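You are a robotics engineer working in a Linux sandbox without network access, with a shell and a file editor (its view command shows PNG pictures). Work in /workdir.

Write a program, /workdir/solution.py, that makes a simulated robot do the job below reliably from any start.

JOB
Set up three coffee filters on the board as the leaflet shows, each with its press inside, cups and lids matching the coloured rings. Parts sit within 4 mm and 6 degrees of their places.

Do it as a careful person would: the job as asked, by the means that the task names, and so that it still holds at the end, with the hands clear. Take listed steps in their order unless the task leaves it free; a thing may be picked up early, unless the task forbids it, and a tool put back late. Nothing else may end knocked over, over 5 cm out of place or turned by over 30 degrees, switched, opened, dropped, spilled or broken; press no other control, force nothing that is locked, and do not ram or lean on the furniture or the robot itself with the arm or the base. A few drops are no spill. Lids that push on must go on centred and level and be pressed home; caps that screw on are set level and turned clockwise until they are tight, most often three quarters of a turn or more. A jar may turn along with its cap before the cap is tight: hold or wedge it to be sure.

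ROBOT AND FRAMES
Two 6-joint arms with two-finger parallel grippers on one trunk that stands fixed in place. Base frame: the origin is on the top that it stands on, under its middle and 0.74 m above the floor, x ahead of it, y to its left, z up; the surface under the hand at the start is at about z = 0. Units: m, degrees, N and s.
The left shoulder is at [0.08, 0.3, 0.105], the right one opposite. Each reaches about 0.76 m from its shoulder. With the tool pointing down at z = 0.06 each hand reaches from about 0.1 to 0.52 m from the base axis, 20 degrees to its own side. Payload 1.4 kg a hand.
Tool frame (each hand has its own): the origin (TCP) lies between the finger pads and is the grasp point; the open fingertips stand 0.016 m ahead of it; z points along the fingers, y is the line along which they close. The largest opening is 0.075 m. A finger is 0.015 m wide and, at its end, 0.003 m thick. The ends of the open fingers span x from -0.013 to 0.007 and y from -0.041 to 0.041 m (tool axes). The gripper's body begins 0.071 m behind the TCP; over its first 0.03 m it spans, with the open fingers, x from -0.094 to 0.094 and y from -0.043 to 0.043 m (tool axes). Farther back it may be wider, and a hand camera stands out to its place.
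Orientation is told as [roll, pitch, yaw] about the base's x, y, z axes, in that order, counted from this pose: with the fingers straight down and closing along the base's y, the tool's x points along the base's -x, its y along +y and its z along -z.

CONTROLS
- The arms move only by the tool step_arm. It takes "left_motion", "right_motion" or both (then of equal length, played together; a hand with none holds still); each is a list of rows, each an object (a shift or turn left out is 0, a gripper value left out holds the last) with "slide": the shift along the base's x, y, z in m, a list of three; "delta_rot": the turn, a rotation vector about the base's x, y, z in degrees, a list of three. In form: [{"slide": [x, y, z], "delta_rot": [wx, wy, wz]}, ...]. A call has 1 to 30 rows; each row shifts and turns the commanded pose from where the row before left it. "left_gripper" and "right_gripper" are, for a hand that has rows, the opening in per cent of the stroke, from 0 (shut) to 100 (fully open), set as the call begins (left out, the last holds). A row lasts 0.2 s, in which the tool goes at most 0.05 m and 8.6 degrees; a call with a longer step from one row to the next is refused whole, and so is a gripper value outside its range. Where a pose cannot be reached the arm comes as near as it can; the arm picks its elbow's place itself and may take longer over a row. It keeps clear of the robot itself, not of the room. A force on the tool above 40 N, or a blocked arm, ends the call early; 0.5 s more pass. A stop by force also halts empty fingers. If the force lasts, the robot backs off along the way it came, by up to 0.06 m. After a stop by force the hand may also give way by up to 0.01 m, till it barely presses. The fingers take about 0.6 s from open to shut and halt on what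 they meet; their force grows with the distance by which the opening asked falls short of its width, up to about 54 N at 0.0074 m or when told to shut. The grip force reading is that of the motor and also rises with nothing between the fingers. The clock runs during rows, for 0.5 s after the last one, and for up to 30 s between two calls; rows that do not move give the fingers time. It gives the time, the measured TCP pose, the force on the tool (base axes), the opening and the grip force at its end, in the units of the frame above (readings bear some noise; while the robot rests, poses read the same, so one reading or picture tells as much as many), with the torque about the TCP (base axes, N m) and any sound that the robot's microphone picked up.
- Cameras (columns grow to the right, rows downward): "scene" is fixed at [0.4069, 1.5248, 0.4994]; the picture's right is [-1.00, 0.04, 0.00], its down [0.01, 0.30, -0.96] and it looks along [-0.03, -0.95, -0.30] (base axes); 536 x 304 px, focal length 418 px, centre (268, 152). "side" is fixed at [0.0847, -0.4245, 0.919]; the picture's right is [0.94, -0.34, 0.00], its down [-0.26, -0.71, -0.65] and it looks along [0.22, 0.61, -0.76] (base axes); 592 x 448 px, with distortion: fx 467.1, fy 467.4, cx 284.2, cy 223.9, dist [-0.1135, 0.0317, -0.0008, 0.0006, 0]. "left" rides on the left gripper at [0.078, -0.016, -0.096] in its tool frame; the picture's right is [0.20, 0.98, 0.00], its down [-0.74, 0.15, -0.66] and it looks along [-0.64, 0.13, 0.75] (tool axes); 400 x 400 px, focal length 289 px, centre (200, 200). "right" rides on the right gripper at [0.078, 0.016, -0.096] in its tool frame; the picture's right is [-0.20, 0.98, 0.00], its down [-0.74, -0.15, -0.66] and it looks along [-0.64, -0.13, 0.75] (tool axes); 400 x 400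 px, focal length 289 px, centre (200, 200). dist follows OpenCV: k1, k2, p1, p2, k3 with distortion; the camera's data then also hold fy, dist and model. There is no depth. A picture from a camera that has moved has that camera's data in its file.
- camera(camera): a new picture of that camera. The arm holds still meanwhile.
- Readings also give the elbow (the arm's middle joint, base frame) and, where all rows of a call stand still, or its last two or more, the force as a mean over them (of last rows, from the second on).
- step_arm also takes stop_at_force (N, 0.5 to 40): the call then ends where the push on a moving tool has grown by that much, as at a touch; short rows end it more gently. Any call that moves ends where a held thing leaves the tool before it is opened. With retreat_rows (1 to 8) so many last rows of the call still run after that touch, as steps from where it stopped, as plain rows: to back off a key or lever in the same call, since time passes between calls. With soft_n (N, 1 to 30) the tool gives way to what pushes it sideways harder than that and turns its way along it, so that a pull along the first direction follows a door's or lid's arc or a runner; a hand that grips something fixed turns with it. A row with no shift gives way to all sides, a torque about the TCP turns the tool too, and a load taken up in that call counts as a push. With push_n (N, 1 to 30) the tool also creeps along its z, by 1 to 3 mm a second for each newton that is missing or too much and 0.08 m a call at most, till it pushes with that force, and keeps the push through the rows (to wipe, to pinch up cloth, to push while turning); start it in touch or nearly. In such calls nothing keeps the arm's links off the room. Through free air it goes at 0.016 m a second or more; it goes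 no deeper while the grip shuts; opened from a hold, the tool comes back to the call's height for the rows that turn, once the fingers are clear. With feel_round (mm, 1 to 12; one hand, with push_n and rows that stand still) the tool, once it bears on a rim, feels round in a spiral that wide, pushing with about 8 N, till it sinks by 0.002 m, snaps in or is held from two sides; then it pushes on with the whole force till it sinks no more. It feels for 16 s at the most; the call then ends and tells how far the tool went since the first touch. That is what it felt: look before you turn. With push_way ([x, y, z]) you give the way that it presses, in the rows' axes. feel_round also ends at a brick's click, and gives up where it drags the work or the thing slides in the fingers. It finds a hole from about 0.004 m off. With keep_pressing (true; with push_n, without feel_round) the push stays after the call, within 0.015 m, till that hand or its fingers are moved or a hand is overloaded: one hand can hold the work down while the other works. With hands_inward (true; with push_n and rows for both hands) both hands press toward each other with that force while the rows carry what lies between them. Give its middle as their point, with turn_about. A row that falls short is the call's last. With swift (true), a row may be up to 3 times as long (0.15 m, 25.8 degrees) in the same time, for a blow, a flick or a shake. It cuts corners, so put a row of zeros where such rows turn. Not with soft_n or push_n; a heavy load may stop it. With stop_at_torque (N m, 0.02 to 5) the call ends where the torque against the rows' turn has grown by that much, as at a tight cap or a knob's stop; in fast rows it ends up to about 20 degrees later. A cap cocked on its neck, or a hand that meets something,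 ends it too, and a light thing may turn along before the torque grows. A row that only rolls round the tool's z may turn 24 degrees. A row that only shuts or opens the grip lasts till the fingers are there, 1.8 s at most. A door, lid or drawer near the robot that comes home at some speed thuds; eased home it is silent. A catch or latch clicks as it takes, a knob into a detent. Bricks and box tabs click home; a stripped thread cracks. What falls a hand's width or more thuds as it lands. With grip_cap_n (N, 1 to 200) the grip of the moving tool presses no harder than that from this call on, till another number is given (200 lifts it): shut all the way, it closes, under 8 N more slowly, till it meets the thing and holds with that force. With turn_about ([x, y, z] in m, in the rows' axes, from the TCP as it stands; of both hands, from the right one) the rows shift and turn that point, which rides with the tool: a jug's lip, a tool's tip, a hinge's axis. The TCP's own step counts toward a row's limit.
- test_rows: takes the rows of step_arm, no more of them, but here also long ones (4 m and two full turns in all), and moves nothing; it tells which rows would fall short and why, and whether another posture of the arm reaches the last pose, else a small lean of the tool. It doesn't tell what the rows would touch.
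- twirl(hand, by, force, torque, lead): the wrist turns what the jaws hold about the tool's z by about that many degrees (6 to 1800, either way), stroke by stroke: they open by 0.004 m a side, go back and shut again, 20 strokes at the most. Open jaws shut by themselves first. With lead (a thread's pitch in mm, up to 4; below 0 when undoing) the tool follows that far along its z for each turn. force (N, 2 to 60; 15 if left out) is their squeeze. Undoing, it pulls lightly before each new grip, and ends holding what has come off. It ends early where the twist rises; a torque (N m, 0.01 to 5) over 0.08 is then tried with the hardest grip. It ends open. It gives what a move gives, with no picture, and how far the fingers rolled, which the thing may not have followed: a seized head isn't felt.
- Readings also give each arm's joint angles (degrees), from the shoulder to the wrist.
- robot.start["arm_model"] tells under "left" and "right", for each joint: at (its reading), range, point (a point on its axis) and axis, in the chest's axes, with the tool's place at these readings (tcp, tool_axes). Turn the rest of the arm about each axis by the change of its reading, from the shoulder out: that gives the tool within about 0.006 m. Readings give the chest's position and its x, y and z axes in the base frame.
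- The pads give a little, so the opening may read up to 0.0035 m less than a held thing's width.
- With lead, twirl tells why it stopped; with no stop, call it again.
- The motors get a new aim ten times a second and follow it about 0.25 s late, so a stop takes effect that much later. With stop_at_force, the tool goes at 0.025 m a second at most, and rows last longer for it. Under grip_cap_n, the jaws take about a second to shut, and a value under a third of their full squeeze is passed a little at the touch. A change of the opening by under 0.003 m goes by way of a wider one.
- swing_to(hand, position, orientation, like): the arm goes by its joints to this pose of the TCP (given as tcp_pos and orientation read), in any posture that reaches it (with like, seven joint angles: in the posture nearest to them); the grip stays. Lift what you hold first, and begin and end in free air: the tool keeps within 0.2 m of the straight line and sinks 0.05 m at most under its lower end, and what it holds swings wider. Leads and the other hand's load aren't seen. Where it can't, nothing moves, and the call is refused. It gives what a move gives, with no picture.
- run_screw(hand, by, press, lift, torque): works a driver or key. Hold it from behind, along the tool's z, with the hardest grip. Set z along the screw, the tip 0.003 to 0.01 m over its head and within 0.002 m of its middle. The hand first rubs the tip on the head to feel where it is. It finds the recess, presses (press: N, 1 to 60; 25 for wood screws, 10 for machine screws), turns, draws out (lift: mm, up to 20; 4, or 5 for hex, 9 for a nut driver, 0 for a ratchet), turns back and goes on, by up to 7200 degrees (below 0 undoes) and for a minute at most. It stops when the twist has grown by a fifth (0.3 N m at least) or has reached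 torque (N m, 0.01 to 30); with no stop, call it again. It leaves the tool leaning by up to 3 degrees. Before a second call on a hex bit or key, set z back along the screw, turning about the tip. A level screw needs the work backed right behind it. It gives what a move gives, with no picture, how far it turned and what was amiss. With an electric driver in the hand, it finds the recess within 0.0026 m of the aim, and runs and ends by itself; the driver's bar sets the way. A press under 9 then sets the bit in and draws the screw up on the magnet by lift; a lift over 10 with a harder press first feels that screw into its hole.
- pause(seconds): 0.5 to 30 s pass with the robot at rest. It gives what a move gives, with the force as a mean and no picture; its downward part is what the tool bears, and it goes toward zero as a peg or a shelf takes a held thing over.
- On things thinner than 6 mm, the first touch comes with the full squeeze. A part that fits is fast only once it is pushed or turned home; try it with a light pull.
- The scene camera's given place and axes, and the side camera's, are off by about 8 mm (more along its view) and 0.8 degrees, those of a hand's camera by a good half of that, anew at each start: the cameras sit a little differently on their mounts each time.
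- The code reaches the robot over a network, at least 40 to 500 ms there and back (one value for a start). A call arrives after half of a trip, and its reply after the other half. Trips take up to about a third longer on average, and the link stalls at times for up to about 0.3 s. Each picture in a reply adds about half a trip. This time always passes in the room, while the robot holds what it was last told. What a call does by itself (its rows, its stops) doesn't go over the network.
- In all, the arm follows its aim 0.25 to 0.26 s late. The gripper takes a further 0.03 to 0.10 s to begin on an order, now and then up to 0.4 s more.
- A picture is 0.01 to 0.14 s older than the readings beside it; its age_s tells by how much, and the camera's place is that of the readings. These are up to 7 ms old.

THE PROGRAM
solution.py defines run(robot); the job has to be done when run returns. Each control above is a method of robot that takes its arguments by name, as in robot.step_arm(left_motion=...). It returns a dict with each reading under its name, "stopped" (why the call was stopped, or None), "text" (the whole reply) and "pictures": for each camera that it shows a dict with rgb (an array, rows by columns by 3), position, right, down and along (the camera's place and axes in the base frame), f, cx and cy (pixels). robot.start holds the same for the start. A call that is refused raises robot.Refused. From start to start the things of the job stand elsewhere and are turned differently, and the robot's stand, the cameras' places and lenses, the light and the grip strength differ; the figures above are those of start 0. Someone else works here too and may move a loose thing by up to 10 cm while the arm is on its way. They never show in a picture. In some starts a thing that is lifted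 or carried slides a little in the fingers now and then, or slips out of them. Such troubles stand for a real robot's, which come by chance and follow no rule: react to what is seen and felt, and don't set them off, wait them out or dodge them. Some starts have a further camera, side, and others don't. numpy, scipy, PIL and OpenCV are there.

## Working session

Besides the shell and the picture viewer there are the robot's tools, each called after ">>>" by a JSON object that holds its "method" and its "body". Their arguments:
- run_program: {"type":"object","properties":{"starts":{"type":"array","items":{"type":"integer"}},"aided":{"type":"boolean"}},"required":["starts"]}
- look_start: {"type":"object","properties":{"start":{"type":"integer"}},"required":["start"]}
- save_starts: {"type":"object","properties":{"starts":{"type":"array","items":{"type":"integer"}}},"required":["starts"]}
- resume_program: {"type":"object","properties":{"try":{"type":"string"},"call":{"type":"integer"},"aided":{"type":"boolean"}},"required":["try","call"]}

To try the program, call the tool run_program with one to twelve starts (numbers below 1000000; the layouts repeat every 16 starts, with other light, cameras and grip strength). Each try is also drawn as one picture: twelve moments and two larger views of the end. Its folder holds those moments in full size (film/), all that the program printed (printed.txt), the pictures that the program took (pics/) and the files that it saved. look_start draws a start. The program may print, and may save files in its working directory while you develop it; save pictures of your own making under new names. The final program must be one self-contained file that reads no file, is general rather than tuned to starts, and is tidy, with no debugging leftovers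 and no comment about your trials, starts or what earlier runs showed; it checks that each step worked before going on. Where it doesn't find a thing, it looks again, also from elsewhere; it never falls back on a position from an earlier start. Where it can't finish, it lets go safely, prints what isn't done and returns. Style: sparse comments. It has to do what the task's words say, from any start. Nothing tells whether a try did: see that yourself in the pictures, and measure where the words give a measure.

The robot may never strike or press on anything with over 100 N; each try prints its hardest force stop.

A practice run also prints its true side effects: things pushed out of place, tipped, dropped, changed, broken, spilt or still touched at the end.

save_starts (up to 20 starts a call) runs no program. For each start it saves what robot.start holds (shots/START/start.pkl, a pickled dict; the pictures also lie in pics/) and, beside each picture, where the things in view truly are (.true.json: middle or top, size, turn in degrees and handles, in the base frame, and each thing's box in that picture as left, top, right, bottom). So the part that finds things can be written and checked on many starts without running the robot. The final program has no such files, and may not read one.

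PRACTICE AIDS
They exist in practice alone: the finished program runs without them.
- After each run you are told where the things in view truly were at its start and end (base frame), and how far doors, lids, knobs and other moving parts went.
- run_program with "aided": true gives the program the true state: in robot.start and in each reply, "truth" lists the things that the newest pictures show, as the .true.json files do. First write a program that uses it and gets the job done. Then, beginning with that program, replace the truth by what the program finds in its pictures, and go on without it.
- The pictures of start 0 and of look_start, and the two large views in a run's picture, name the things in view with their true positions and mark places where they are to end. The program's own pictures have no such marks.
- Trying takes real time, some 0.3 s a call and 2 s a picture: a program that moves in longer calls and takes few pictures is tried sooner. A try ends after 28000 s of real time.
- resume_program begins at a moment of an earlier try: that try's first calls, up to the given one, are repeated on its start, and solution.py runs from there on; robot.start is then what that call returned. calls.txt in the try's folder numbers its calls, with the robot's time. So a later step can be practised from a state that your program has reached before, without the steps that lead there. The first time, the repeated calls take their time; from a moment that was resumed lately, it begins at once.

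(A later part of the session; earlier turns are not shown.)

View /workdir/view/m_scene_0.png

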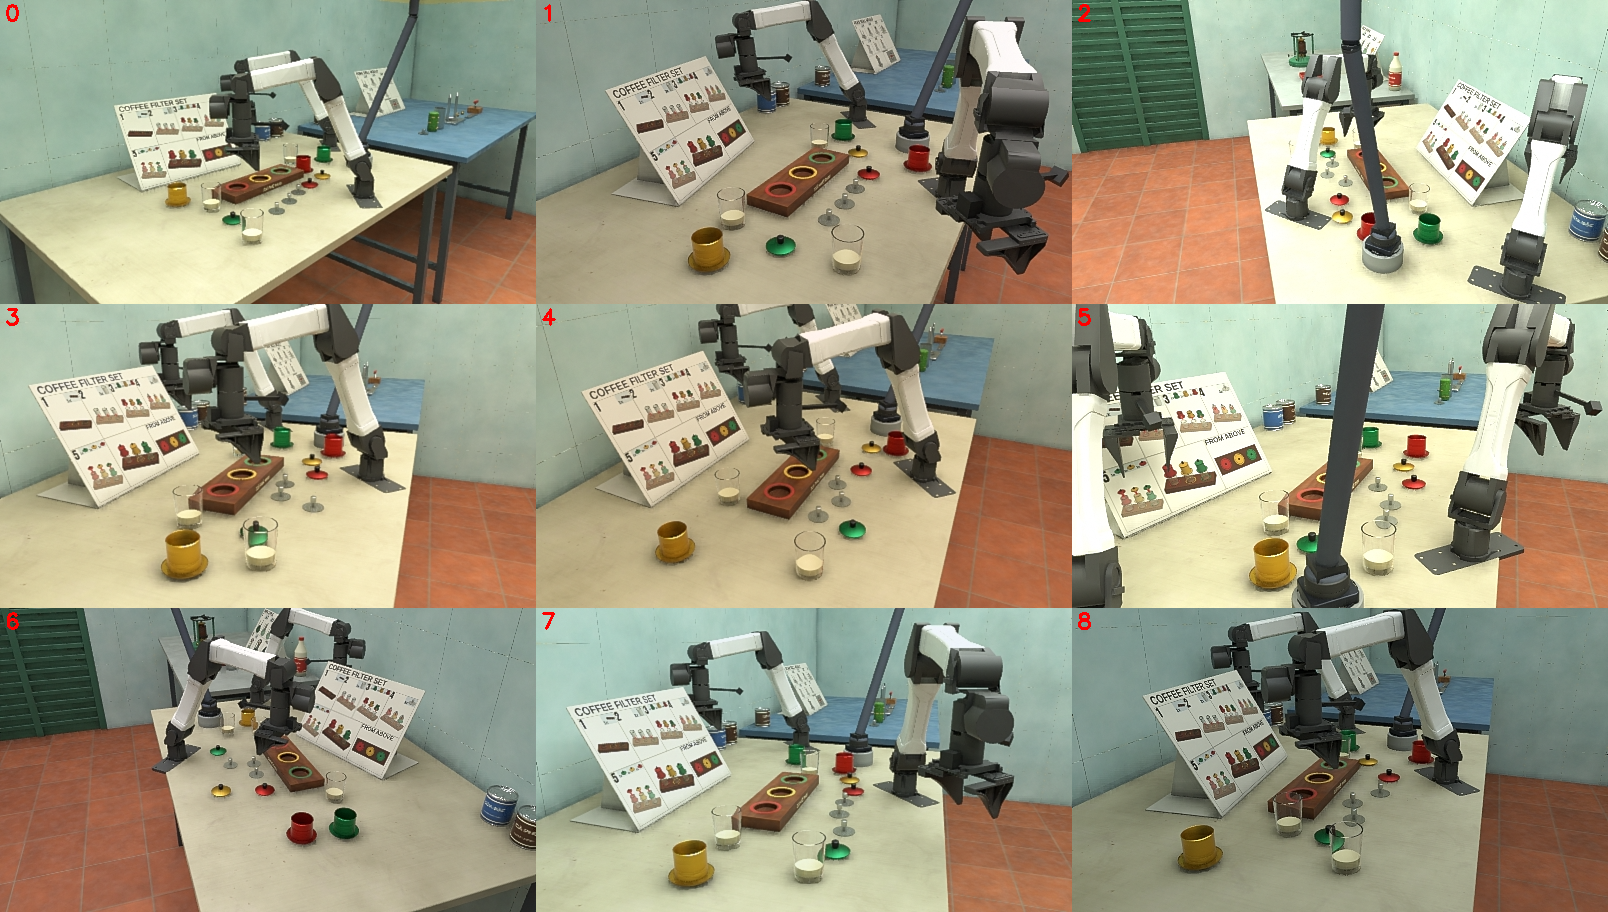

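View /workdir/view/m_side_0.png

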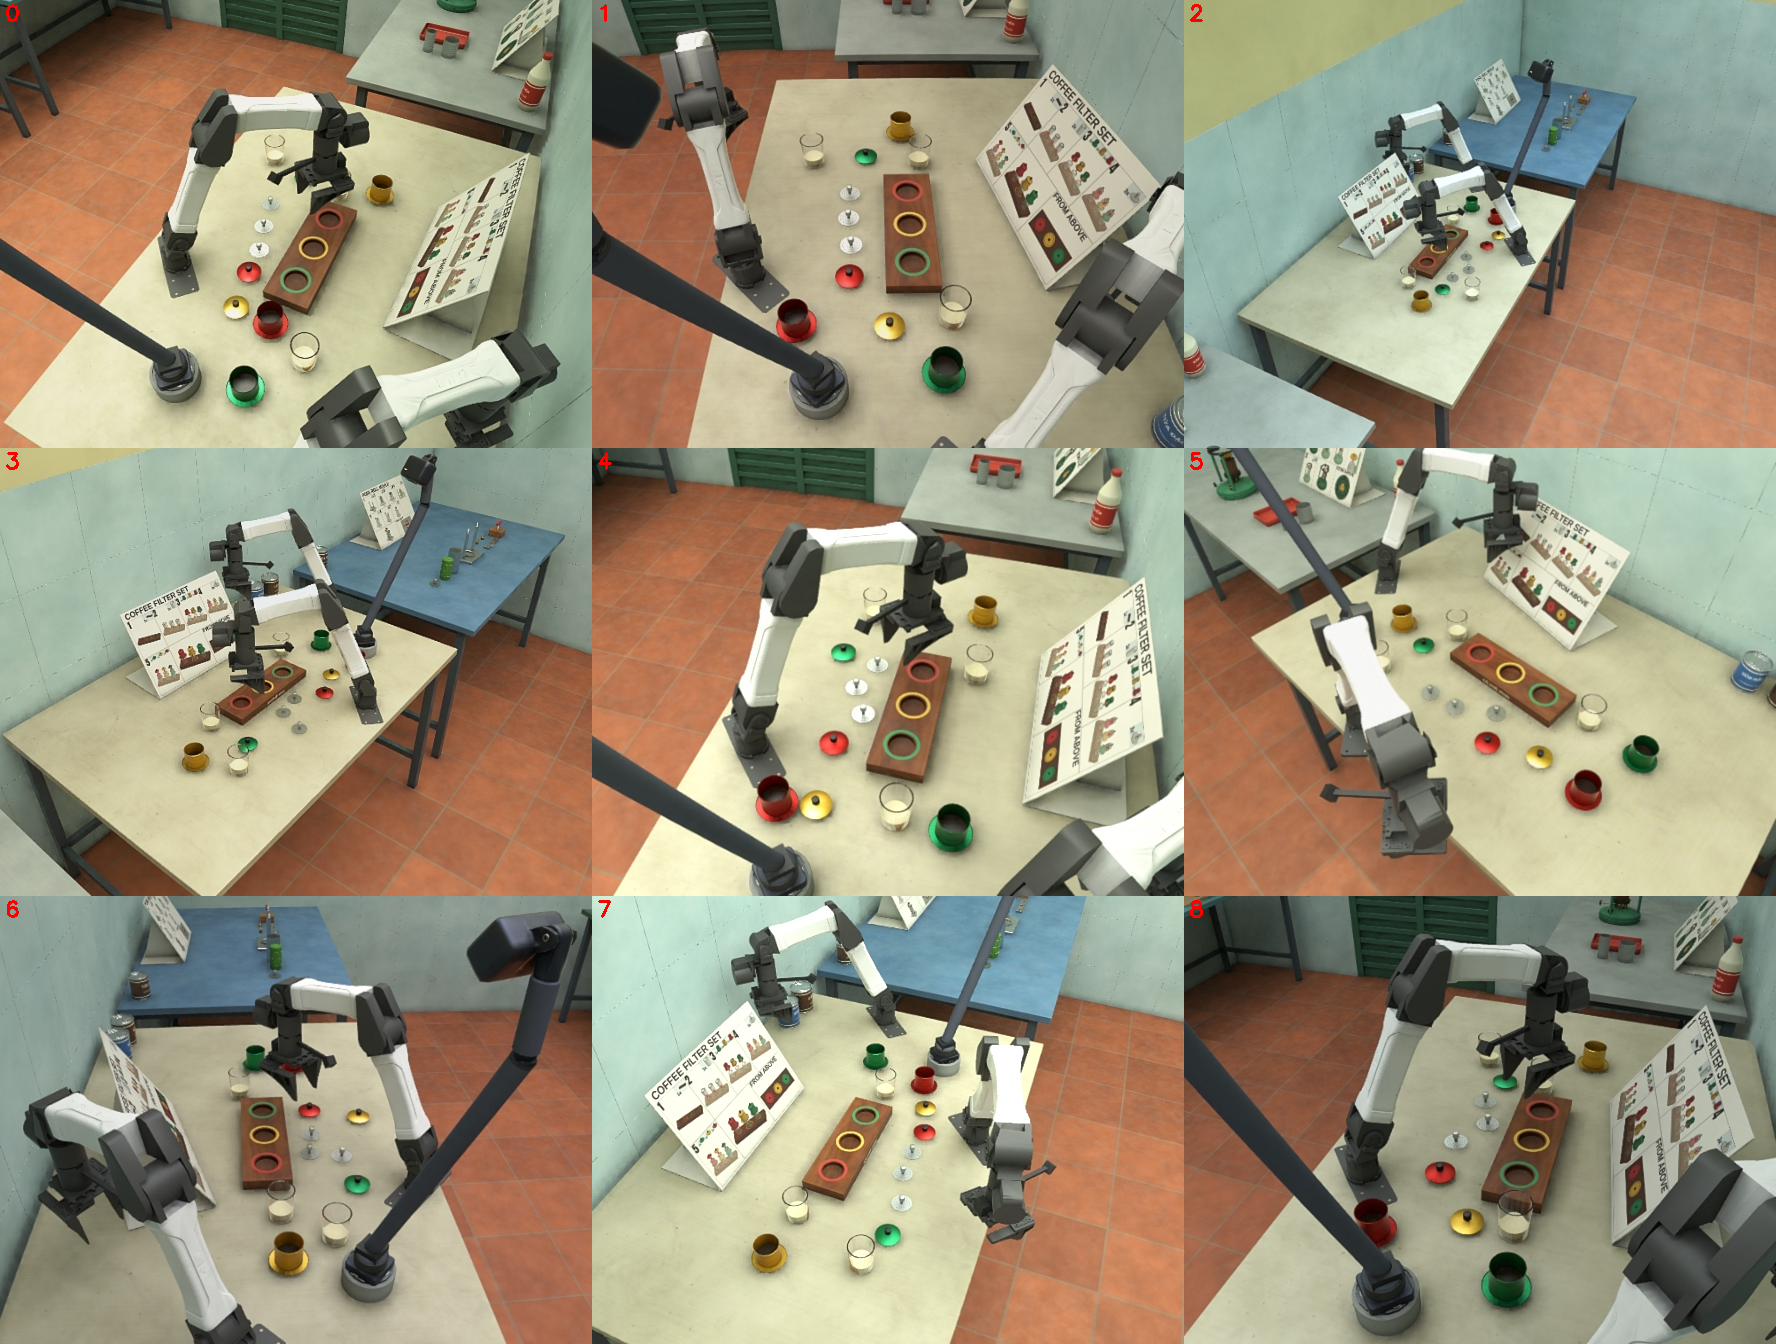

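View /workdir/view/m_left_0.png

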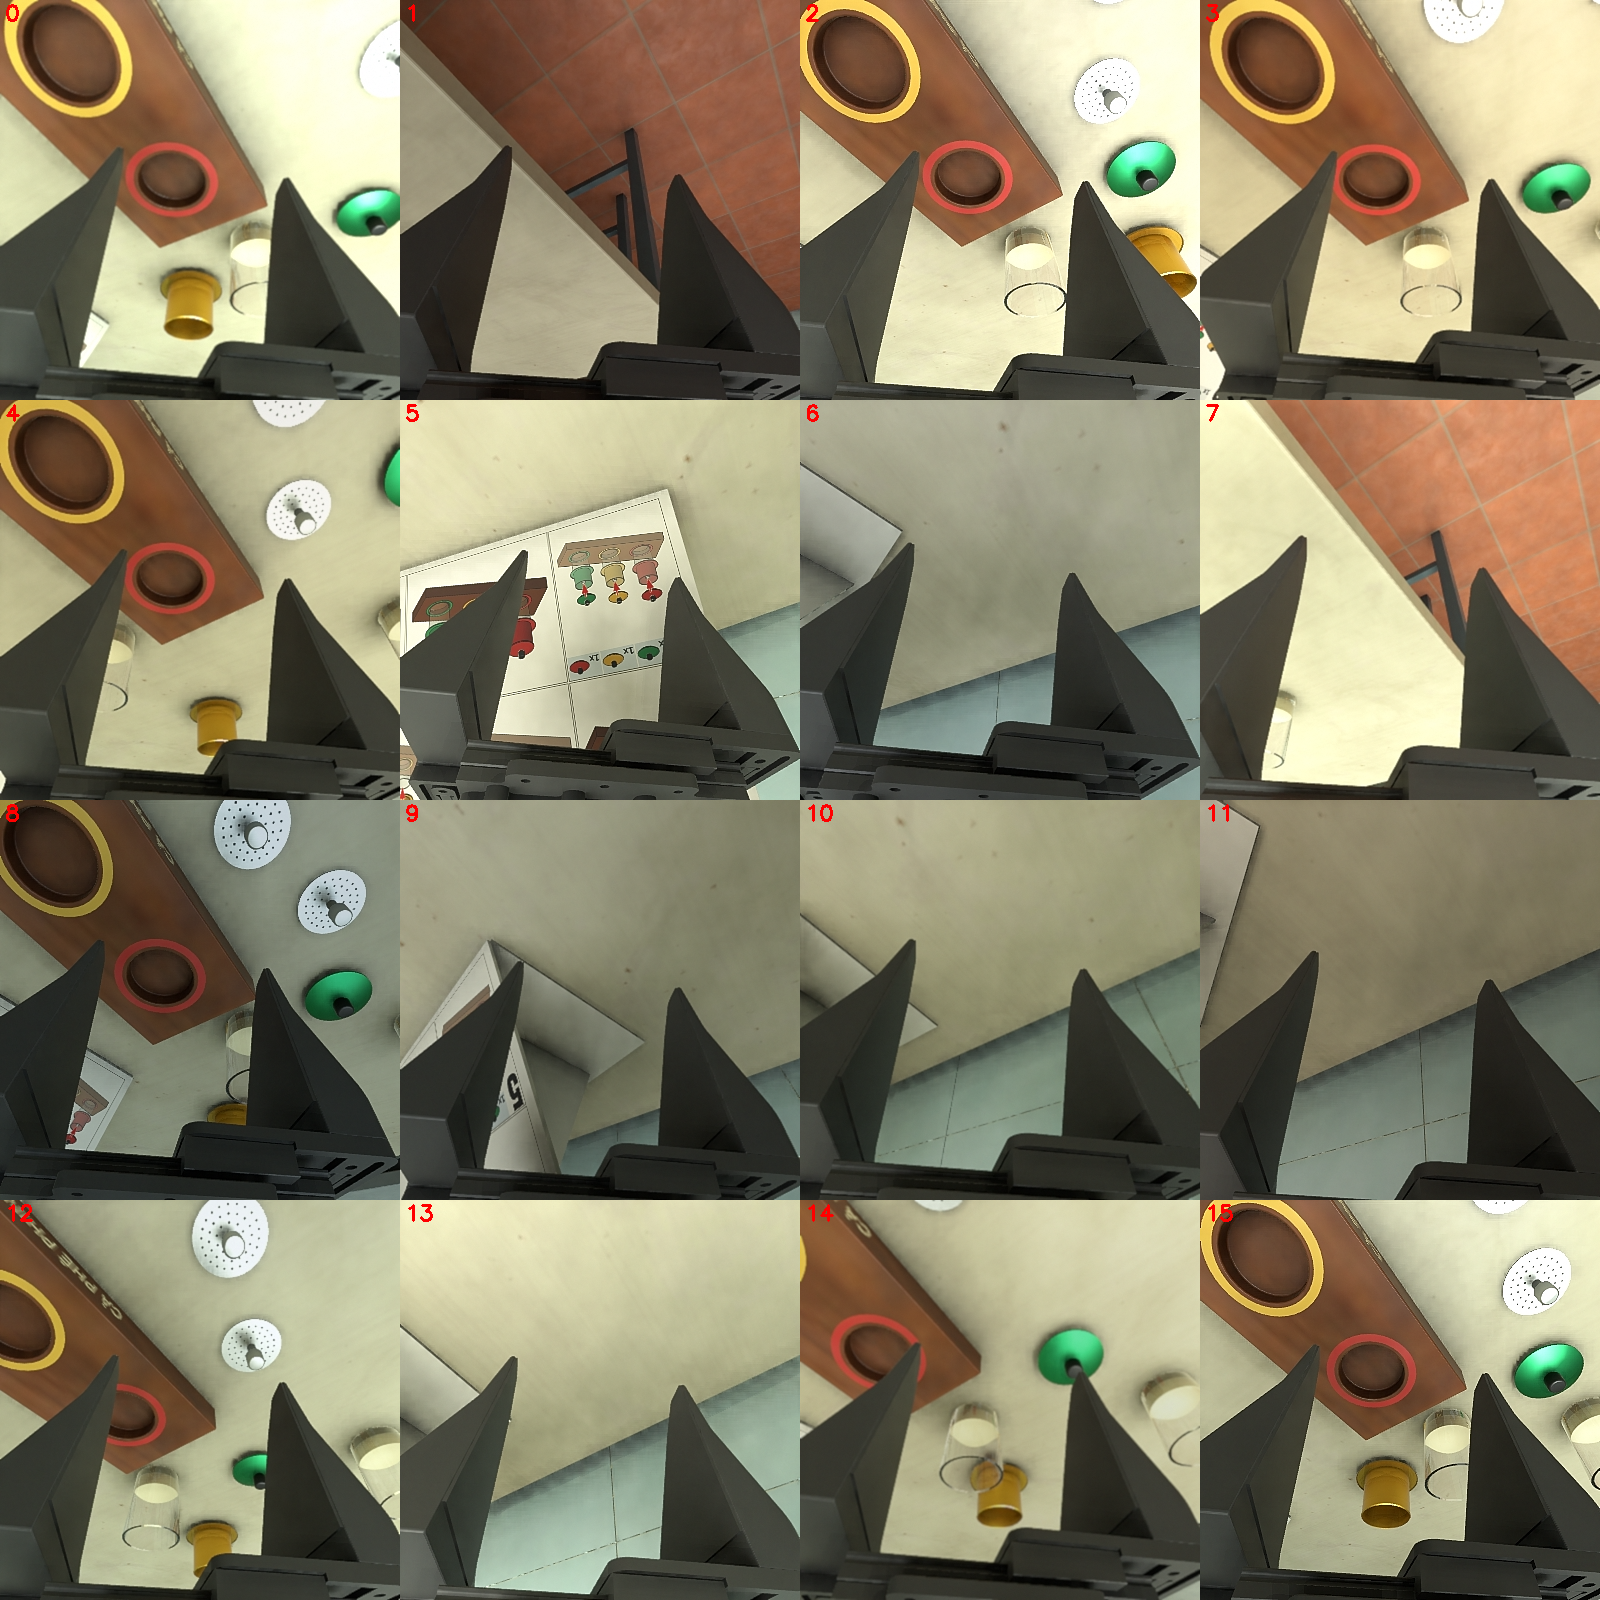

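```bash
cd /workdir; python3 - <<'E'
import pickle,numpy as np,cv2
from PIL import Image
d=pickle.load(open('shots/5/start.pkl','rb'))
a=d['pictures']['scene']['rgb'][50:250,0:230]
d=pickle.load(open('shots/1/start.pkl','rb'))
b=d['pictures']['side']['rgb'][50:300,370:590]
a=cv2.resize(a,None,fx=4,fy=4,interpolation=cv2.INTER_CUBIC);b=cv2.resize(b,None,fx=3.2,fy=3.2,interpolation=cv2.INTER_CUBIC)
Image.fromarray(np.hstack([a,b])).save('view/leaf.png')
E
```

```text
(no output)
```

View /workdir/view/leaf.png

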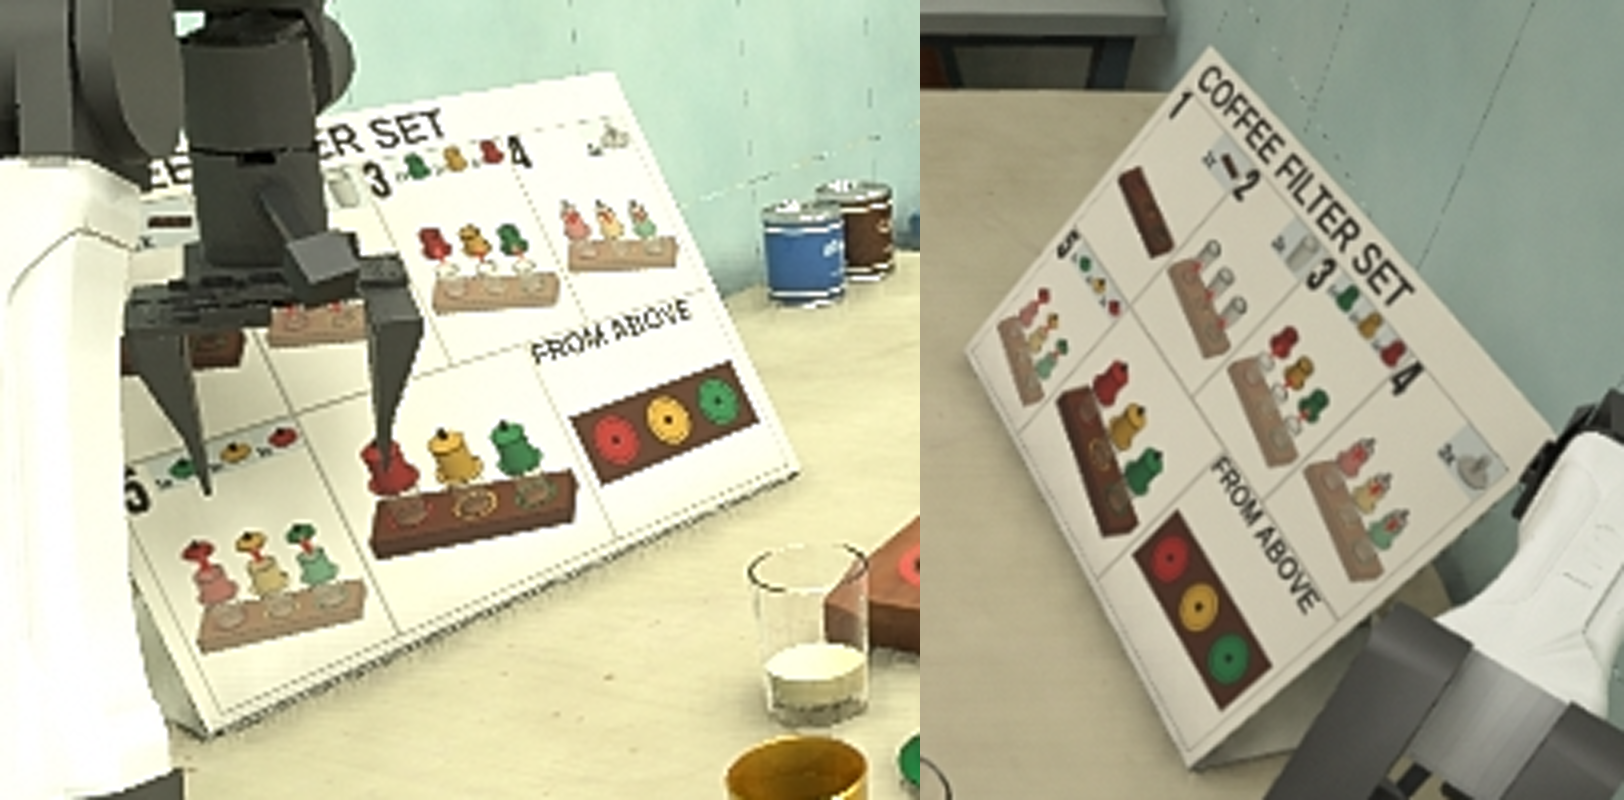

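>>> {"method": "look_start", "body": {"start": 5}}

```text
time_s: 0.0
left_tcp_pos: [0.3849, 0.2217, 0.1418]
left_orientation: [0.2, 1.7, -0.1]
left_wrist_force: [0.4, -1.1, 0.9]
left_wrist_torque: [-0.02, -0.05, 0.01]
left_gripper_width: 0.0751
left_grasp_force: 0.0
left_joint angles: [11.9, 25.7, 0.0, 69.4, 86.6, 89.9, 11.9]
left_elbow: [0.193, 0.2727, 0.3436]
right_tcp_pos: [0.1889, -0.628, 0.1186]
right_orientation: [-0.4, 0.1, -0.3]
right_wrist_force: [0.3, 0.1, 0.7]
right_wrist_torque: [0.0, -0.04, 0.03]
right_gripper_width: 0.075
right_grasp_force: 0.0
right_joint angles: [-62.1, 21.7, 0.0, 80.2, 77.8, 90.2, -61.9]
right_elbow: [0.1136, -0.405, 0.3507]
chest position: [0.0001, 0.0002, 0.1048]
chest axes: [[1.0, 0.0, 0.0], [0.0, 1.0, 0.0], [0.0, 0.0, 1.0]]
pictures: runs/002_start5/pics/000_scene.png, runs/002_start5/pics/000_right.png, runs/002_start5/pics/000_left.png, runs/002_start5/pics/000_side.png
```

View /workdir/runs/002_start5/pics/000_side.png

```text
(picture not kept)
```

View /workdir/view/m_side_9.png

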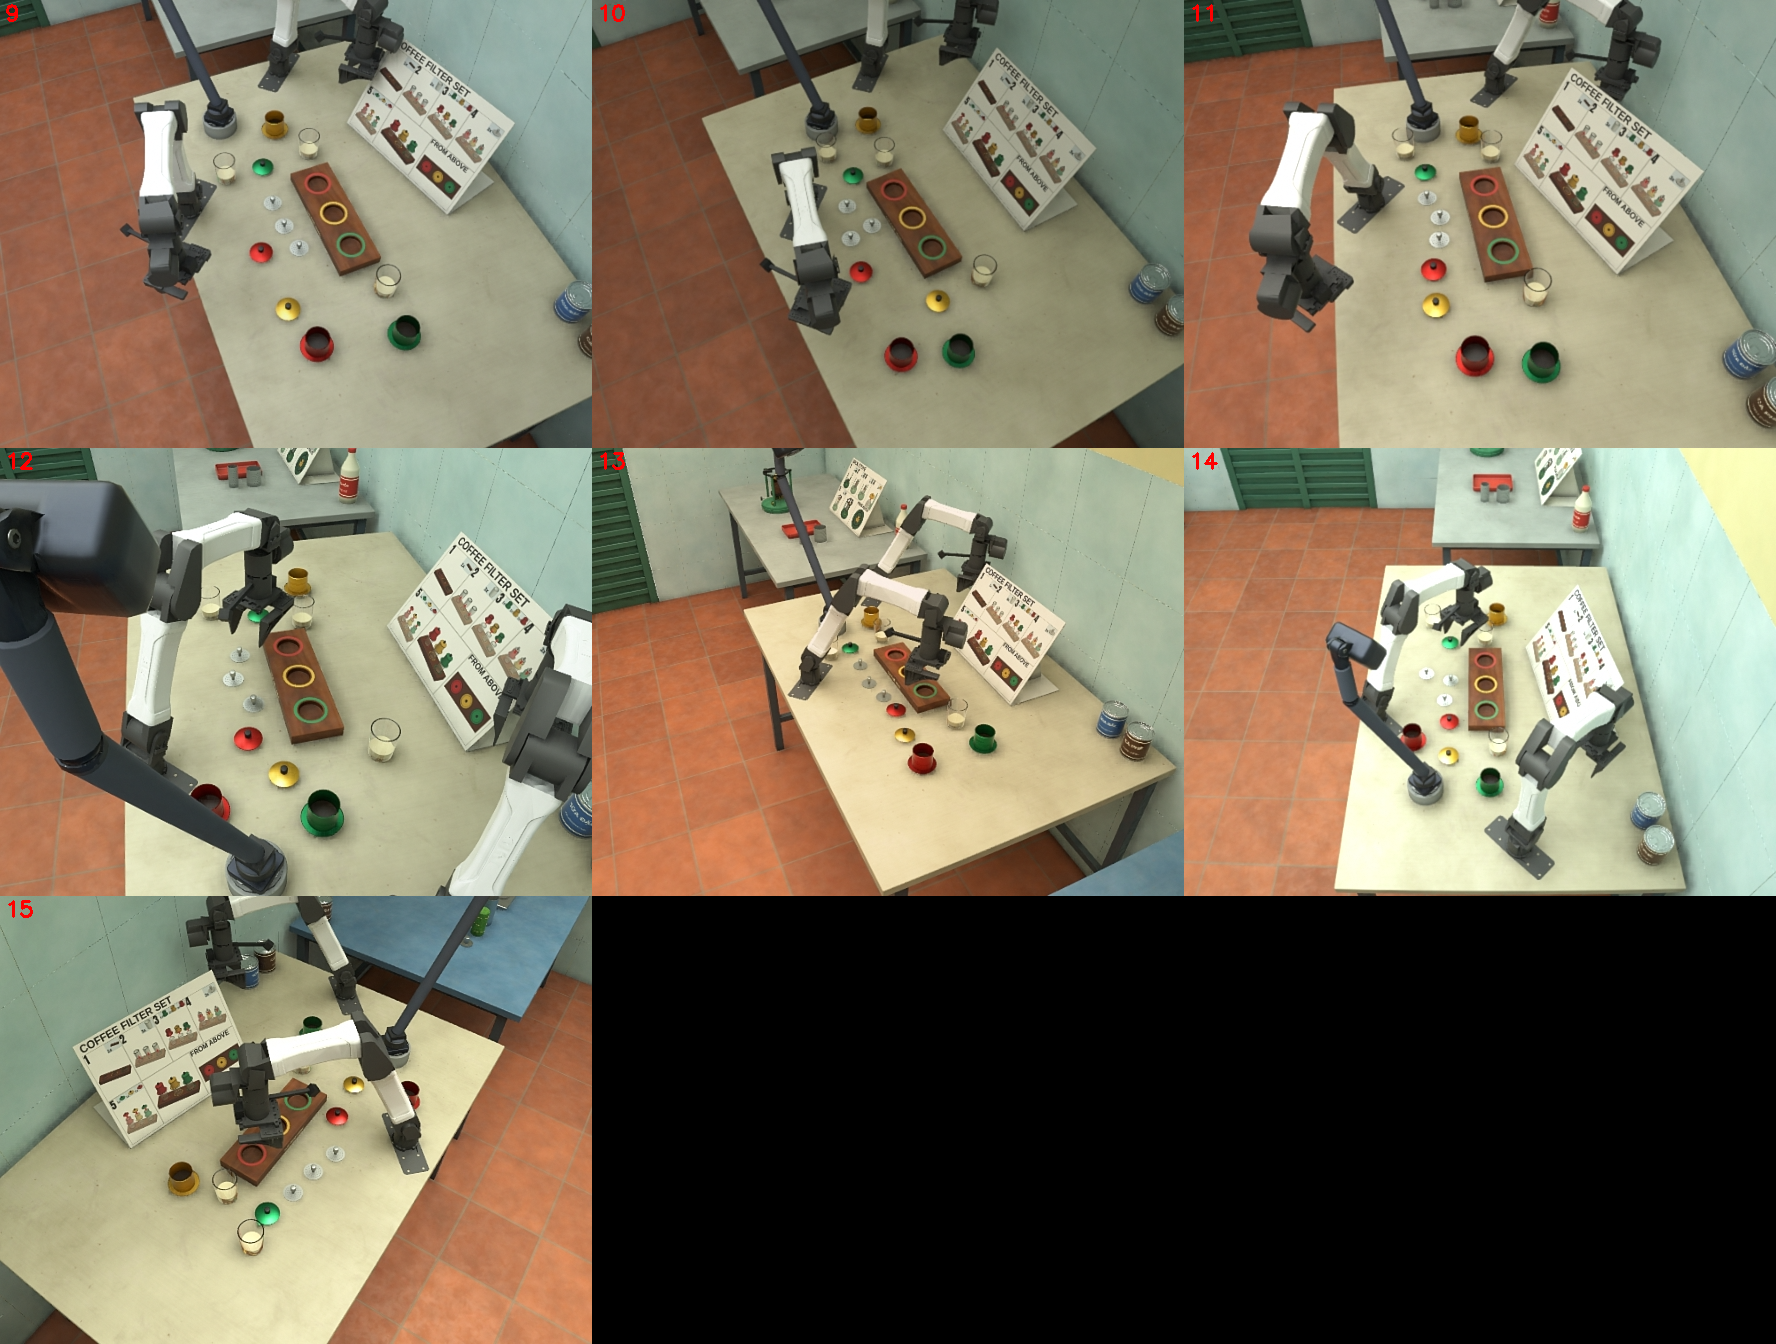

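```bash
cd /workdir; mkdir -p dev; cat > dev/base.py <<'E'
import numpy as np, pickle, time
from scipy.spatial.transform import Rotation as Rot
R0=np.diag([-1.,1,-1])
def rv(v): return Rot.from_rotvec(v).as_matrix()
def logr(R): return Rot.from_matrix(R).as_rotvec()
def toolR(yaw,tilt): return Rot.from_euler('xyz',[0,-tilt,yaw],degrees=True).as_matrix()@R0
def readpose(r,h): return np.array(r[h+'_tcp_pos']),Rot.from_euler('xyz',r[h+'_orientation'],degrees=True).as_matrix()@R0
J=[0,1,3,4,5,6]
class Kin:
    def __init__(s,start,h):
        m=start['arm_model'][h];c=np.array(start['chest position'])
        s.at=np.radians(m['at'])[J];s.rng=np.radians(m['range'])[J]
        s.pt=np.array(m['point'])[J]+c;s.ax=np.array(m['axis'])[J];s.ax/=np.linalg.norm(s.ax,axis=1)[:,None]
        s.tcp=np.array(m['tcp'])+c;s.R=Rot.from_matrix(np.array(m['tool_axes']).T).as_matrix()
    def fk(s,q):
        R=np.eye(3);t=np.zeros(3);P=[];A=[]
        for i in range(6):
            P.append(R@s.pt[i]+t);A.append(R@s.ax[i])
            Q=rv(s.ax[i]*(q[i]-s.at[i]));t=t+R@(s.pt[i]-Q@s.pt[i]);R=R@Q
        return R@s.tcp+t,R@s.R,np.array(P),np.array(A)
    def ik(s,p,R,q):
        q=np.array(q,float)
        for it in range(100):
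            pp,RR,P,A=s.fk(q);e=np.r_[p-pp,0.2*logr(R@RR.T)]
            if np.linalg.norm(e)<1e-5:break
            Jc=np.vstack([np.cross(A,pp-P).T,0.2*A.T])
            d=Jc.T@np.linalg.solve(Jc@Jc.T+1e-5*np.eye(6),e);d*=min(1,0.3/np.abs(d).max())
            q=np.clip(q+d,s.rng[:,0],s.rng[:,1])
        return q,np.linalg.norm(e)
class Log:
    def __init__(s,robot): s.r=robot;s.L=[('start',{},robot.start)];s.start=robot.start;s.Refused=robot.Refused;s.last=robot.start
    def __getattr__(s,n):
        def f(**k):
            r=getattr(s.r,n)(**k);s.L.append((n,k,r))
            if 'left_tcp_pos' in r: s.last=r
            return r
        return f
    def save(s): pickle.dump(s.L,open('log.pkl','wb'))
class Arm:
    def __init__(s,rb,h):
        s.rb=rb;s.h=h;s.k=Kin(rb.start,h);s.p,s.R=readpose(rb.last,h)
    def q(s): return np.radians(s.rb.last[s.h+'_joint angles'])[J]
    def rows(s,poses,grip=None,still=0,**k):
        rows=[]
        for p,R in poses:
            rows.append(dict(slide=[float(x) for x in p-s.p],delta_rot=[float(x) for x in np.degrees(logr(R@s.R.T))]));s.p,s.R=p,R
        rows+=[dict(slide=[0,0,0])]*still
        for i in range(0,len(rows),30):
            a={s.h+'_motion':rows[i:i+30]}
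            if grip is not None:a[s.h+'_gripper']=grip
            r=s.rb.step_arm(**a,**k)
        return r
    def line(s,p,R=None,v=0.025,w=5,**k):
        R=s.R if R is None else R;p=np.array(p,float);d=logr(R@s.R.T)
        n=int(max(1,np.ceil(np.linalg.norm(p-s.p)/v),np.ceil(np.degrees(np.linalg.norm(d))/w)))
        return s.rows([(s.p+(p-s.p)*(i/n),rv(d*i/n)@s.R) for i in range(1,n+1)],**k)
    def joints(s,q,**k):
        q0,_=s.k.ik(s.p,s.R,s.q());n=int(np.ceil(np.degrees(np.abs(q-q0).sum())/1))+1
        out=[];lp,lR=s.p,s.R
        for i in range(1,n+1):
            p,R,_,_=s.k.fk(q0+(q-q0)*i/n)
            if i==n or np.linalg.norm(p-lp)>0.028 or np.linalg.norm(logr(R@lR.T))>np.radians(6): out.append((p,R));lp,lR=p,R
        return s.rows(out,**k)
    def err(s):
        p,R=readpose(s.rb.last,s.h);return np.round((p-s.p)*1000,1),np.round(np.degrees(logr(R@s.R.T)),1)
E
cat > dev/e1.py <<'E'
def run(robot):
    rb=Log(robot);a=Arm(rb,'left');t0=time.time()
    r=a.line(a.p,still=1);print(r['text']);print(list(r.keys()),list(r['pictures'].keys()),time.time()-t0)
    r=a.line([0.36,0.3,0.14],toolR(0,5));print(a.err(),time.time()-t0)
    r=rb.camera(camera='left');print(r['text']);print(list(r.keys()),time.time()-t0)
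    r=rb.pause(seconds=1);print('pause',a.err())
    for ax in range(3):
        for sg in (1,-1):
            for i in range(8):
                d=np.zeros(3);d[ax]=sg*0.0015
                r=a.line(a.p+d);print(ax,sg,a.err(),r['left_tcp_pos'],r['left_joint angles'],r['left_wrist_force'],r['time_s'])
    print(time.time()-t0)
    print(rb.test_rows(left_motion=[dict(slide=[0,0,0.2])])['text'])
    rb.save()
E
cat dev/base.py dev/e1.py > solution.py
```

```text
(no output)
```

>>> {"method": "run_program", "body": {"starts": [0], "aided": true}}

```text
start 0: the program ran to its end; ended at 41 s after 53 calls; force stops 0; side effects: none; picture: runs/003_start0/film.png
truly, at the start (base frame, m): milk glass middle [0.412, 0.58, 0.038], turned -125.0 degrees; red filter cup middle [0.223, 0.058, 0.029], turned -134.0 degrees; filter press middle [0.299, 0.34, 0.014], turned -118.0 degrees; red filter lid middle [0.219, 0.21, 0.014], turned -133.0 degrees; milk glass middle [0.262, -0.047, 0.038], turned -143.0 degrees; gold filter cup middle [0.638, 0.337, 0.029], turned -161.0 degrees; filter press middle [0.264, 0.269, 0.014], turned -139.0 degrees; gold filter lid middle [0.163, 0.125, 0.014], turned -125.0 degrees; milk glass middle [0.531, 0.382, 0.038], turned -145.0 degrees; green filter cup middle [0.127, -0.067, 0.029], turned -144.0 degrees; filter press middle [0.342, 0.411, 0.014], turned -119.0 degrees; green filter lid middle [0.465, 0.471, 0.014], turned -138.0 degrees; coffee board middle [0.385, 0.209, 0.016], turned -135.0 degrees; condensed milk tin middle [0.364, -0.421, 0.043], turned -117.0 degrees; roast coffee tin middle [0.293, -0.491, 0.043], turned -113.0 degrees; leaflet middle [0.676, 0.03, 0.133], turned -139.0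 degrees
truly, at the end (base frame, m): milk glass middle [0.412, 0.58, 0.038], turned -125.0 degrees; red filter cup middle [0.223, 0.058, 0.029], turned -134.0 degrees; filter press middle [0.299, 0.34, 0.014], turned -118.0 degrees; red filter lid middle [0.219, 0.21, 0.014], turned -133.0 degrees; milk glass middle [0.262, -0.047, 0.038], turned -143.0 degrees; gold filter cup middle [0.638, 0.337, 0.029], turned -161.0 degrees; filter press middle [0.264, 0.269, 0.014], turned -139.0 degrees; gold filter lid middle [0.163, 0.125, 0.014], turned -125.0 degrees; milk glass middle [0.531, 0.382, 0.038], turned -145.0 degrees; green filter cup middle [0.127, -0.067, 0.029], turned -144.0 degrees; filter press middle [0.342, 0.411, 0.014], turned -119.0 degrees; green filter lid middle [0.465, 0.471, 0.014], turned -138.0 degrees; condensed milk tin middle [0.364, -0.421, 0.043], turned -117.0 degrees; coffee board middle [0.385, 0.209, 0.016], turned -135.0 degrees; roast coffee tin middle [0.293, -0.491, 0.043], turned -113.0 degrees; leaflet middle [0.676, 0.03, 0.133], turned -139.0 degrees
[-0.1,  0.7, -0. ])) [0.36, 0.3008, 0.1388] [-0.2, 11.8, 0.0, 87.8, 76.0, 89.9, -0.2] [0.3, 1.2, -1.3] 29.5
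2 1 (array([-0.1,  0.8, -4. ]), array([-0.1,  0.7, -0.1])) [0.3599, 0.3008, 0.139] [-0.2, 11.8, 0.0, 87.7, 76.1, 89.9, -0.2] [-0.9, 1.6, -1.9] 30.2
2 1 (array([ 0.2,  1. , -3.3]), array([-0.1,  0.6, -0. ])) [0.3602, 0.301, 0.1412] [-0.2, 11.8, 0.0, 87.3, 76.4, 89.9, -0.2] [0.3, 0.7, -1.7] 31.0
2 1 (array([-0.3,  0.2, -4.1]), array([-0.1,  0.6, -0. ])) [0.3597, 0.3002, 0.1419] [-0.1, 11.8, 0.0, 87.1, 76.8, 89.9, -0.1] [-0.9, 0.5, -2.1] 31.8
2 1 (array([ 0.6,  0.4, -3.7]), array([-0.1,  0.5, -0. ])) [0.3606, 0.3004, 0.1438] [-0.1, 11.8, 0.0, 86.6, 77.0, 89.9, -0.1] [-0.2, 0.0, -2.0] 32.5
2 1 (array([-0.3,  0.3, -3.9]), array([-0.1,  0.6, -0. ])) [0.3597, 0.3003, 0.1451] [-0.1, 11.8, 0.0, 86.3, 77.5, 89.9, -0.1] [-1.1, -0.6, -1.5] 33.3
2 1 (array([-0.4,  0.3, -4. ]), array([-0.1,  0.6, -0. ])) [0.3596, 0.3003, 0.1465] [-0.1, 11.8, 0.0, 86.0, 77.8, 89.9, -0.1] [-0.8, -0.5, -1.3] 34.1
2 1 (array([ 0.1,  0.2, -3.3]), array([-0.1,  0.4, -0. ])) [0.3601, 0.3002, 0.1487] [-0.1, 11.8, 0.0, 85.5, 78.1, 89.9, -0.1] [-1.9, -0.4, -2.7] 34.9
2 -1 (array([ 0.2,  0. , -1.9]), array([-0.1,  0.4, -0. ])) [0.3602, 0.3, 0.1486] [-0.1, 11.8, 0.0, 85.5, 78.0, 89.9, 0.0] [1.7, 0.4, -0.1] 35.7
2 -1 (array([ 0.6, -0.6, -0.3]), array([-0.1,  0.3, -0. ])) [0.3606, 0.2994, 0.1487] [0.0, 11.8, 0.0, 85.5, 78.0, 89.9, 0.0] [2.0, 0.9, 0.6] 36.4
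2 -1 (array([ 0.7, -0.1,  0.3]), array([-0.1,  0.3, -0. ])) [0.3607, 0.2999, 0.1478] [0.0, 11.8, 0.0, 85.7, 77.8, 89.9, 0.0] [1.3, 0.1, 0.4] 37.2
2 -1 (array([ 0.6, -0.2, -0. ]), array([-0.1,  0.4, -0. ])) [0.3606, 0.2998, 0.146] [0.0, 11.8, 0.0, 86.1, 77.5, 89.9, 0.0] [1.9, 1.0, 0.4] 38.0
2 -1 (array([-0.6,  0. , -1.5]), array([-0.1,  0.7, -0. ])) [0.3594, 0.3, 0.143] [0.0, 11.8, 0.0, 86.9, 77.0, 89.9, 0.0] [1.7, 0.3, 0.9] 38.8
2 -1 (array([-0.5, -0.1, -1.3]), array([-0.1,  0.7, -0. ])) [0.3595, 0.2999, 0.1417] [0.0, 11.8, 0.0, 87.2, 76.7, 89.9, 0.0] [2.4, -0.5, 1.2] 39.6
2 -1 (array([ 0.1, -0.1, -0.6]), array([-0.1,  0.5, -0. ])) [0.3601, 0.2999, 0.1409] [0.0, 11.8, 0.0, 87.4, 76.4, 89.9, 0.0] [2.5, 0.1, 2.2] 40.4
2 -1 (array([ 0.5, -0.1, -0.9]), array([-0.1,  0.5, -0. ])) [0.3605, 0.2999, 0.1391] [0.0, 11.8, 0.0, 87.7, 76.0, 89.9, 0.0] [1.8, 0.6, 0.7] 41.1
41.17303156852722
left hand would fall short: row 1 (row 1: joint 4 at its end (1 is at the shoulder); short by 0.15 m and 0.0 degrees; no clear posture reaches the last pose from here)
```

```bash
cd /workdir; ls runs/003_start0 runs/003_start0/pics | head -40; head -c 5500 runs/003_start0/printed.txt | sed 's/array//g'
```

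```text
runs/003_start0:
calls.txt
film
film.png
log.pkl
pics
printed.txt
solution.py

runs/003_start0/pics:
000_left.json
000_left.png
000_right.json
000_right.png
000_scene.json
000_scene.png
000_side.json
000_side.png
003_left.json
003_left.png
time_s: 1.1
left_tcp_pos: [0.3965, 0.2957, 0.1148]
left_orientation: [-0.4, 1.0, 0.0]
left_wrist_force: [-0.1, 0.0, -1.1]
left_mean force: [0.0, 0.06, -0.2]
left_wrist_torque: [-0.02, -0.01, -0.01]
left_gripper_width: 0.0752
left_grasp_force: 0.0
left_joint angles: [0.5, 25.3, 0.0, 76.0, 79.7, 89.6, 0.5]
left_elbow: [0.1939, 0.2987, 0.3438]
right_tcp_pos: [0.398, -0.2956, 0.12]
right_orientation: [0.4, 1.6, 0.0]
right_wrist_force: [-0.1, 0.9, -0.8]
right_mean force: [0.1, 0.02, 0.22]
right_wrist_torque: [0.02, 0.01, 0.01]
right_gripper_width: 0.0753
right_grasp_force: 0.1
right_joint angles: [0.5, 26.3, 0.0, 73.5, 81.8, 89.6, 0.6]
right_elbow: [0.1979, -0.299, 0.3407]
left joints allow a turn about the tool's z of: [120.0, -120.0]
chest position: [0.0, -0.0001, 0.105]
chest axes: [[1.0, 0.0, 0.0], [0.0, 1.0, 0.0], [0.0, 0.0, 1.0]]
['stopped', 'text', 'time_s', 'left_tcp_pos', 'left_orientation', 'left_wrist_force', 'left_mean force', 'left_wrist_torque', 'left_gripper_width', 'left_grasp_force', 'left_joint angles', 'left_elbow', 'right_tcp_pos', 'right_orientation', 'right_wrist_force', 'right_mean force', 'right_wrist_torque', 'right_gripper_width', 'right_grasp_force', 'right_joint angles', 'right_elbow', "left joints allow a turn about the tool's z of", 'chest position', 'chest axes', 'truth', 'pictures'] [] 0.8949706554412842
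(([ 0.8, -1.8, -0.5]), ([-0.1,  0.4,  0.2])) 1.6763525009155273
taken
['stopped', 'text', 'taken', 'truth', 'pictures'] 2.6430001258850098
pause (([ 0.7, -1.7, -0.5]), ([-0.1,  0.4,  0.2]))
0 1 (([-0.8, -1.7, -0.5]), ([-0.1,  0.4,  0.2])) [0.3607, 0.2983, 0.1395] [0.2, 11.8, 0.0, 87.7, 76.0, 89.9, 0.4] [0.2, -1.0, -0.1] 4.5
0 1 (([-2.2, -1.6, -0.5]), ([-0.1,  0.4,  0.2])) [0.3608, 0.2984, 0.1395] [0.2, 11.8, 0.0, 87.6, 76.0, 89.9, 0.4] [-1.0, 0.2, -1.0] 5.3
0 1 (([-2.9, -1.6,  0.2]), ([-0.1,  0.2,  0.2])) [0.3616, 0.2984, 0.1402] [0.2, 11.8, 0.0, 87.4, 76.0, 89.9, 0.4] [-1.8, -0.9, -1.4] 6.0
0 1 (([-3.1, -1.6,  0.7]), ([-0.1,  0.1,  0.2])) [0.3629, 0.2984, 0.1407] [0.2, 12.0, 0.0, 87.1, 76.0, 89.9, 0.4] [-2.2, 0.1, -1.3] 6.8
0 1 (([-2. , -1.5,  0.9]), ([-0.1, -0.1,  0.2])) [0.3655, 0.2985, 0.1409] [0.2, 12.5, 0.0, 86.5, 76.0, 89.9, 0.4] [-2.0, -0.6, -1.4] 7.6
0 1 (([-1.1, -1.4,  1.1]), ([-0.1, -0.2,  0.2])) [0.3679, 0.2986, 0.1411] [0.2, 12.8, 0.0, 85.9, 76.1, 89.9, 0.4] [-2.5, -0.6, -1.1] 8.4
0 1 (([-1.6, -1.6,  0.9]), ([-0.1, -0.2,  0.2])) [0.3689, 0.2984, 0.1409] [0.2, 13.1, 0.0, 85.7, 76.1, 89.9, 0.4] [-1.9, 0.2, -1.5] 9.3
0 1 (([-0.9, -1.4,  1.2]), ([-0.1, -0.2,  0.2])) [0.3711, 0.2986, 0.1412] [0.2, 13.6, 0.0, 85.0, 76.2, 89.9, 0.4] [-3.1, -0.6, -2.0] 10.1
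0 -1 (([ 0.6, -1.6,  1.2]), ([-0.1, -0.2,  0.2])) [0.3711, 0.2984, 0.1412] [0.2, 13.5, 0.0, 85.0, 76.2, 89.9, 0.4] [-1.0, -1.2, -0.6] 10.8
0 -1 (([ 1.9, -1.3,  1.1]), ([-0.1, -0.2,  0.2])) [0.3709, 0.2987, 0.1411] [0.1, 13.5, 0.0, 85.1, 76.2, 89.9, 0.3] [1.5, -0.2, 1.1] 11.6
0 -1 (([ 1.2, -1.4, -1.3]), ([-0.1,  0.4,  0.2])) [0.3687, 0.2986, 0.1387] [0.2, 13.5, 0.0, 85.7, 76.2, 89.9, 0.3] [2.4, -0.7, 0.5] 12.4
0 -1 (([ 0.3, -1.3, -2. ]), ([-0.1,  0.6,  0.2])) [0.3663, 0.2987, 0.138] [0.1, 13.2, 0.0, 86.3, 76.1, 89.9, 0.3] [2.9, -0.5, 0.9] 13.2
0 -1 (([ 0.4, -0.9, -1.8]), ([-0.1,  0.6,  0.2])) [0.3649, 0.2991, 0.1382] [0.1, 12.9, 0.0, 86.6, 76.1, 89.9, 0.3] [1.2, -0.7, 0.6] 14.0
0 -1 (([ 0.6, -0.7, -1.3]), ([-0.1,  0.6,  0.2])) [0.3636, 0.2993, 0.1387] [0.1, 12.6, 0.0, 86.9, 76.1, 89.9, 0.3] [3.4, -0.7, 0.6] 14.7
0 -1 (([ 1.2, -1.1, -1.1]), ([-0.1,  0.6,  0.2])) [0.3627, 0.2989, 0.1389] [0.1, 12.3, 0.0, 87.1, 76.1, 89.9, 0.3] [1.9, -0.1, 0.9] 15.5
0 -1 (([ 0.1, -1.1, -1.6]), ([-0.1,  0.7,  0.2])) [0.3601, 0.2989, 0.1384] [0.1, 11.8, 0.0, 87.9, 76.0, 89.9, 0.3] [2.2, 0.1, 0.7] 16.3
1 1 (([ 0. , -1.4, -1.6]), ([-0.1,  0.7,  0.2])) [0.36, 0.3001, 0.1384] [-0.1, 11.9, 0.0, 87.8, 76.0, 89.9, 0.1] [1.7, 0.2, 0.2] 17.1
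1 1 (([ 0. , -1.6, -1.7]), ([-0.1,  0.7,  0.2])) [0.36, 0.3014, 0.1383] [-0.4, 11.8, 0.0, 87.9, 76.0, 89.9, -0.1] [2.2, -0.7, 0.1] 17.8
1 1 (([-0.1, -1.8, -1.5]), ([-0.1,  0.7,  0.2])) [0.3599, 0.3027, 0.1385] [-0.5, 11.8, 0.0, 87.9, 76.0, 89.9, -0.3] [1.8, -0.3, 0.6] 18.6
1 1 (([-0.2, -2.1, -1.6]), ([-0.1,  0.7,  0.3])) [0.3598, 0.3039, 0.1384] [-0.7, 11.8, 0.0, 87.9, 76.0, 89.9, -0.5] [2.2, -0.3, 0.1] 19.4
1 1 (([-0.3, -1.6, -1.7]), ([-0. ,  0.7,  0.3])) [0.3597, 0.3059, 0.1383] [-1.0, 11.8, 0.0, 87.9, 76.0, 89.9, -0.8] [2.9, -0.3, 1.0] 20.2
1 1 (([-0.2, -1.7, -1.5]), ([-0. ,  0.7,  0.3])) [0.3598, 0.3073, 0.1385] [-1.3, 11.8, 0.0, 87.9, 76.0, 89.9, -1.0] [0.1, -0.6, -0.2] 20.9
1 1 (([-0.2, -1.8, -1.5]), ([-0. ,  0.7,  0.3])) [0.3598, 0.3087, 0.1385] [-1.5, 11.8, 0.0, 87.9, 76.0, 89.9, -1.2] [0.9, -0.9, -0.4] 21.7
1 1 (([-0.2, -1.6, -1.7]), ([-0. ,  0.7,  0.3])) [0.3598, 0.3104, 0.1383] [-1.8, 11.8, 0.0, 87.9, 76.0, 89.9, -1.5] [0.5, -0.5, 0.4] 22.5
1 -1 (([-0.2, -0.6, -1.7]), ([-0. ,  0.7,  0.2])) [0.3598, 0.3099, 0.1383] [-1.7, 11.8, 0.0, 87.9, 76.0, 89.9, -1.5] [0.2, -1.0, -0.3] 23.3
1 -1 (([ 0. ,  0.1, -1.7]), ([-0. ,  0.7,  0.1])) [0.36, 0.3091, 0.1383] [-1.6, 11.8, 0.0, 87.9, 76.0, 89.9, -1.5] [0.7, -0.2, 0.2] 24.1
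1 -1 (([ 0. ,  1.4, -1.7]), ([-0. ,  0.7,  0. ])) [0.36, 0.3089, 0.1383] [-1.5, 11.8, 0.0, 87.9, 76.0
```

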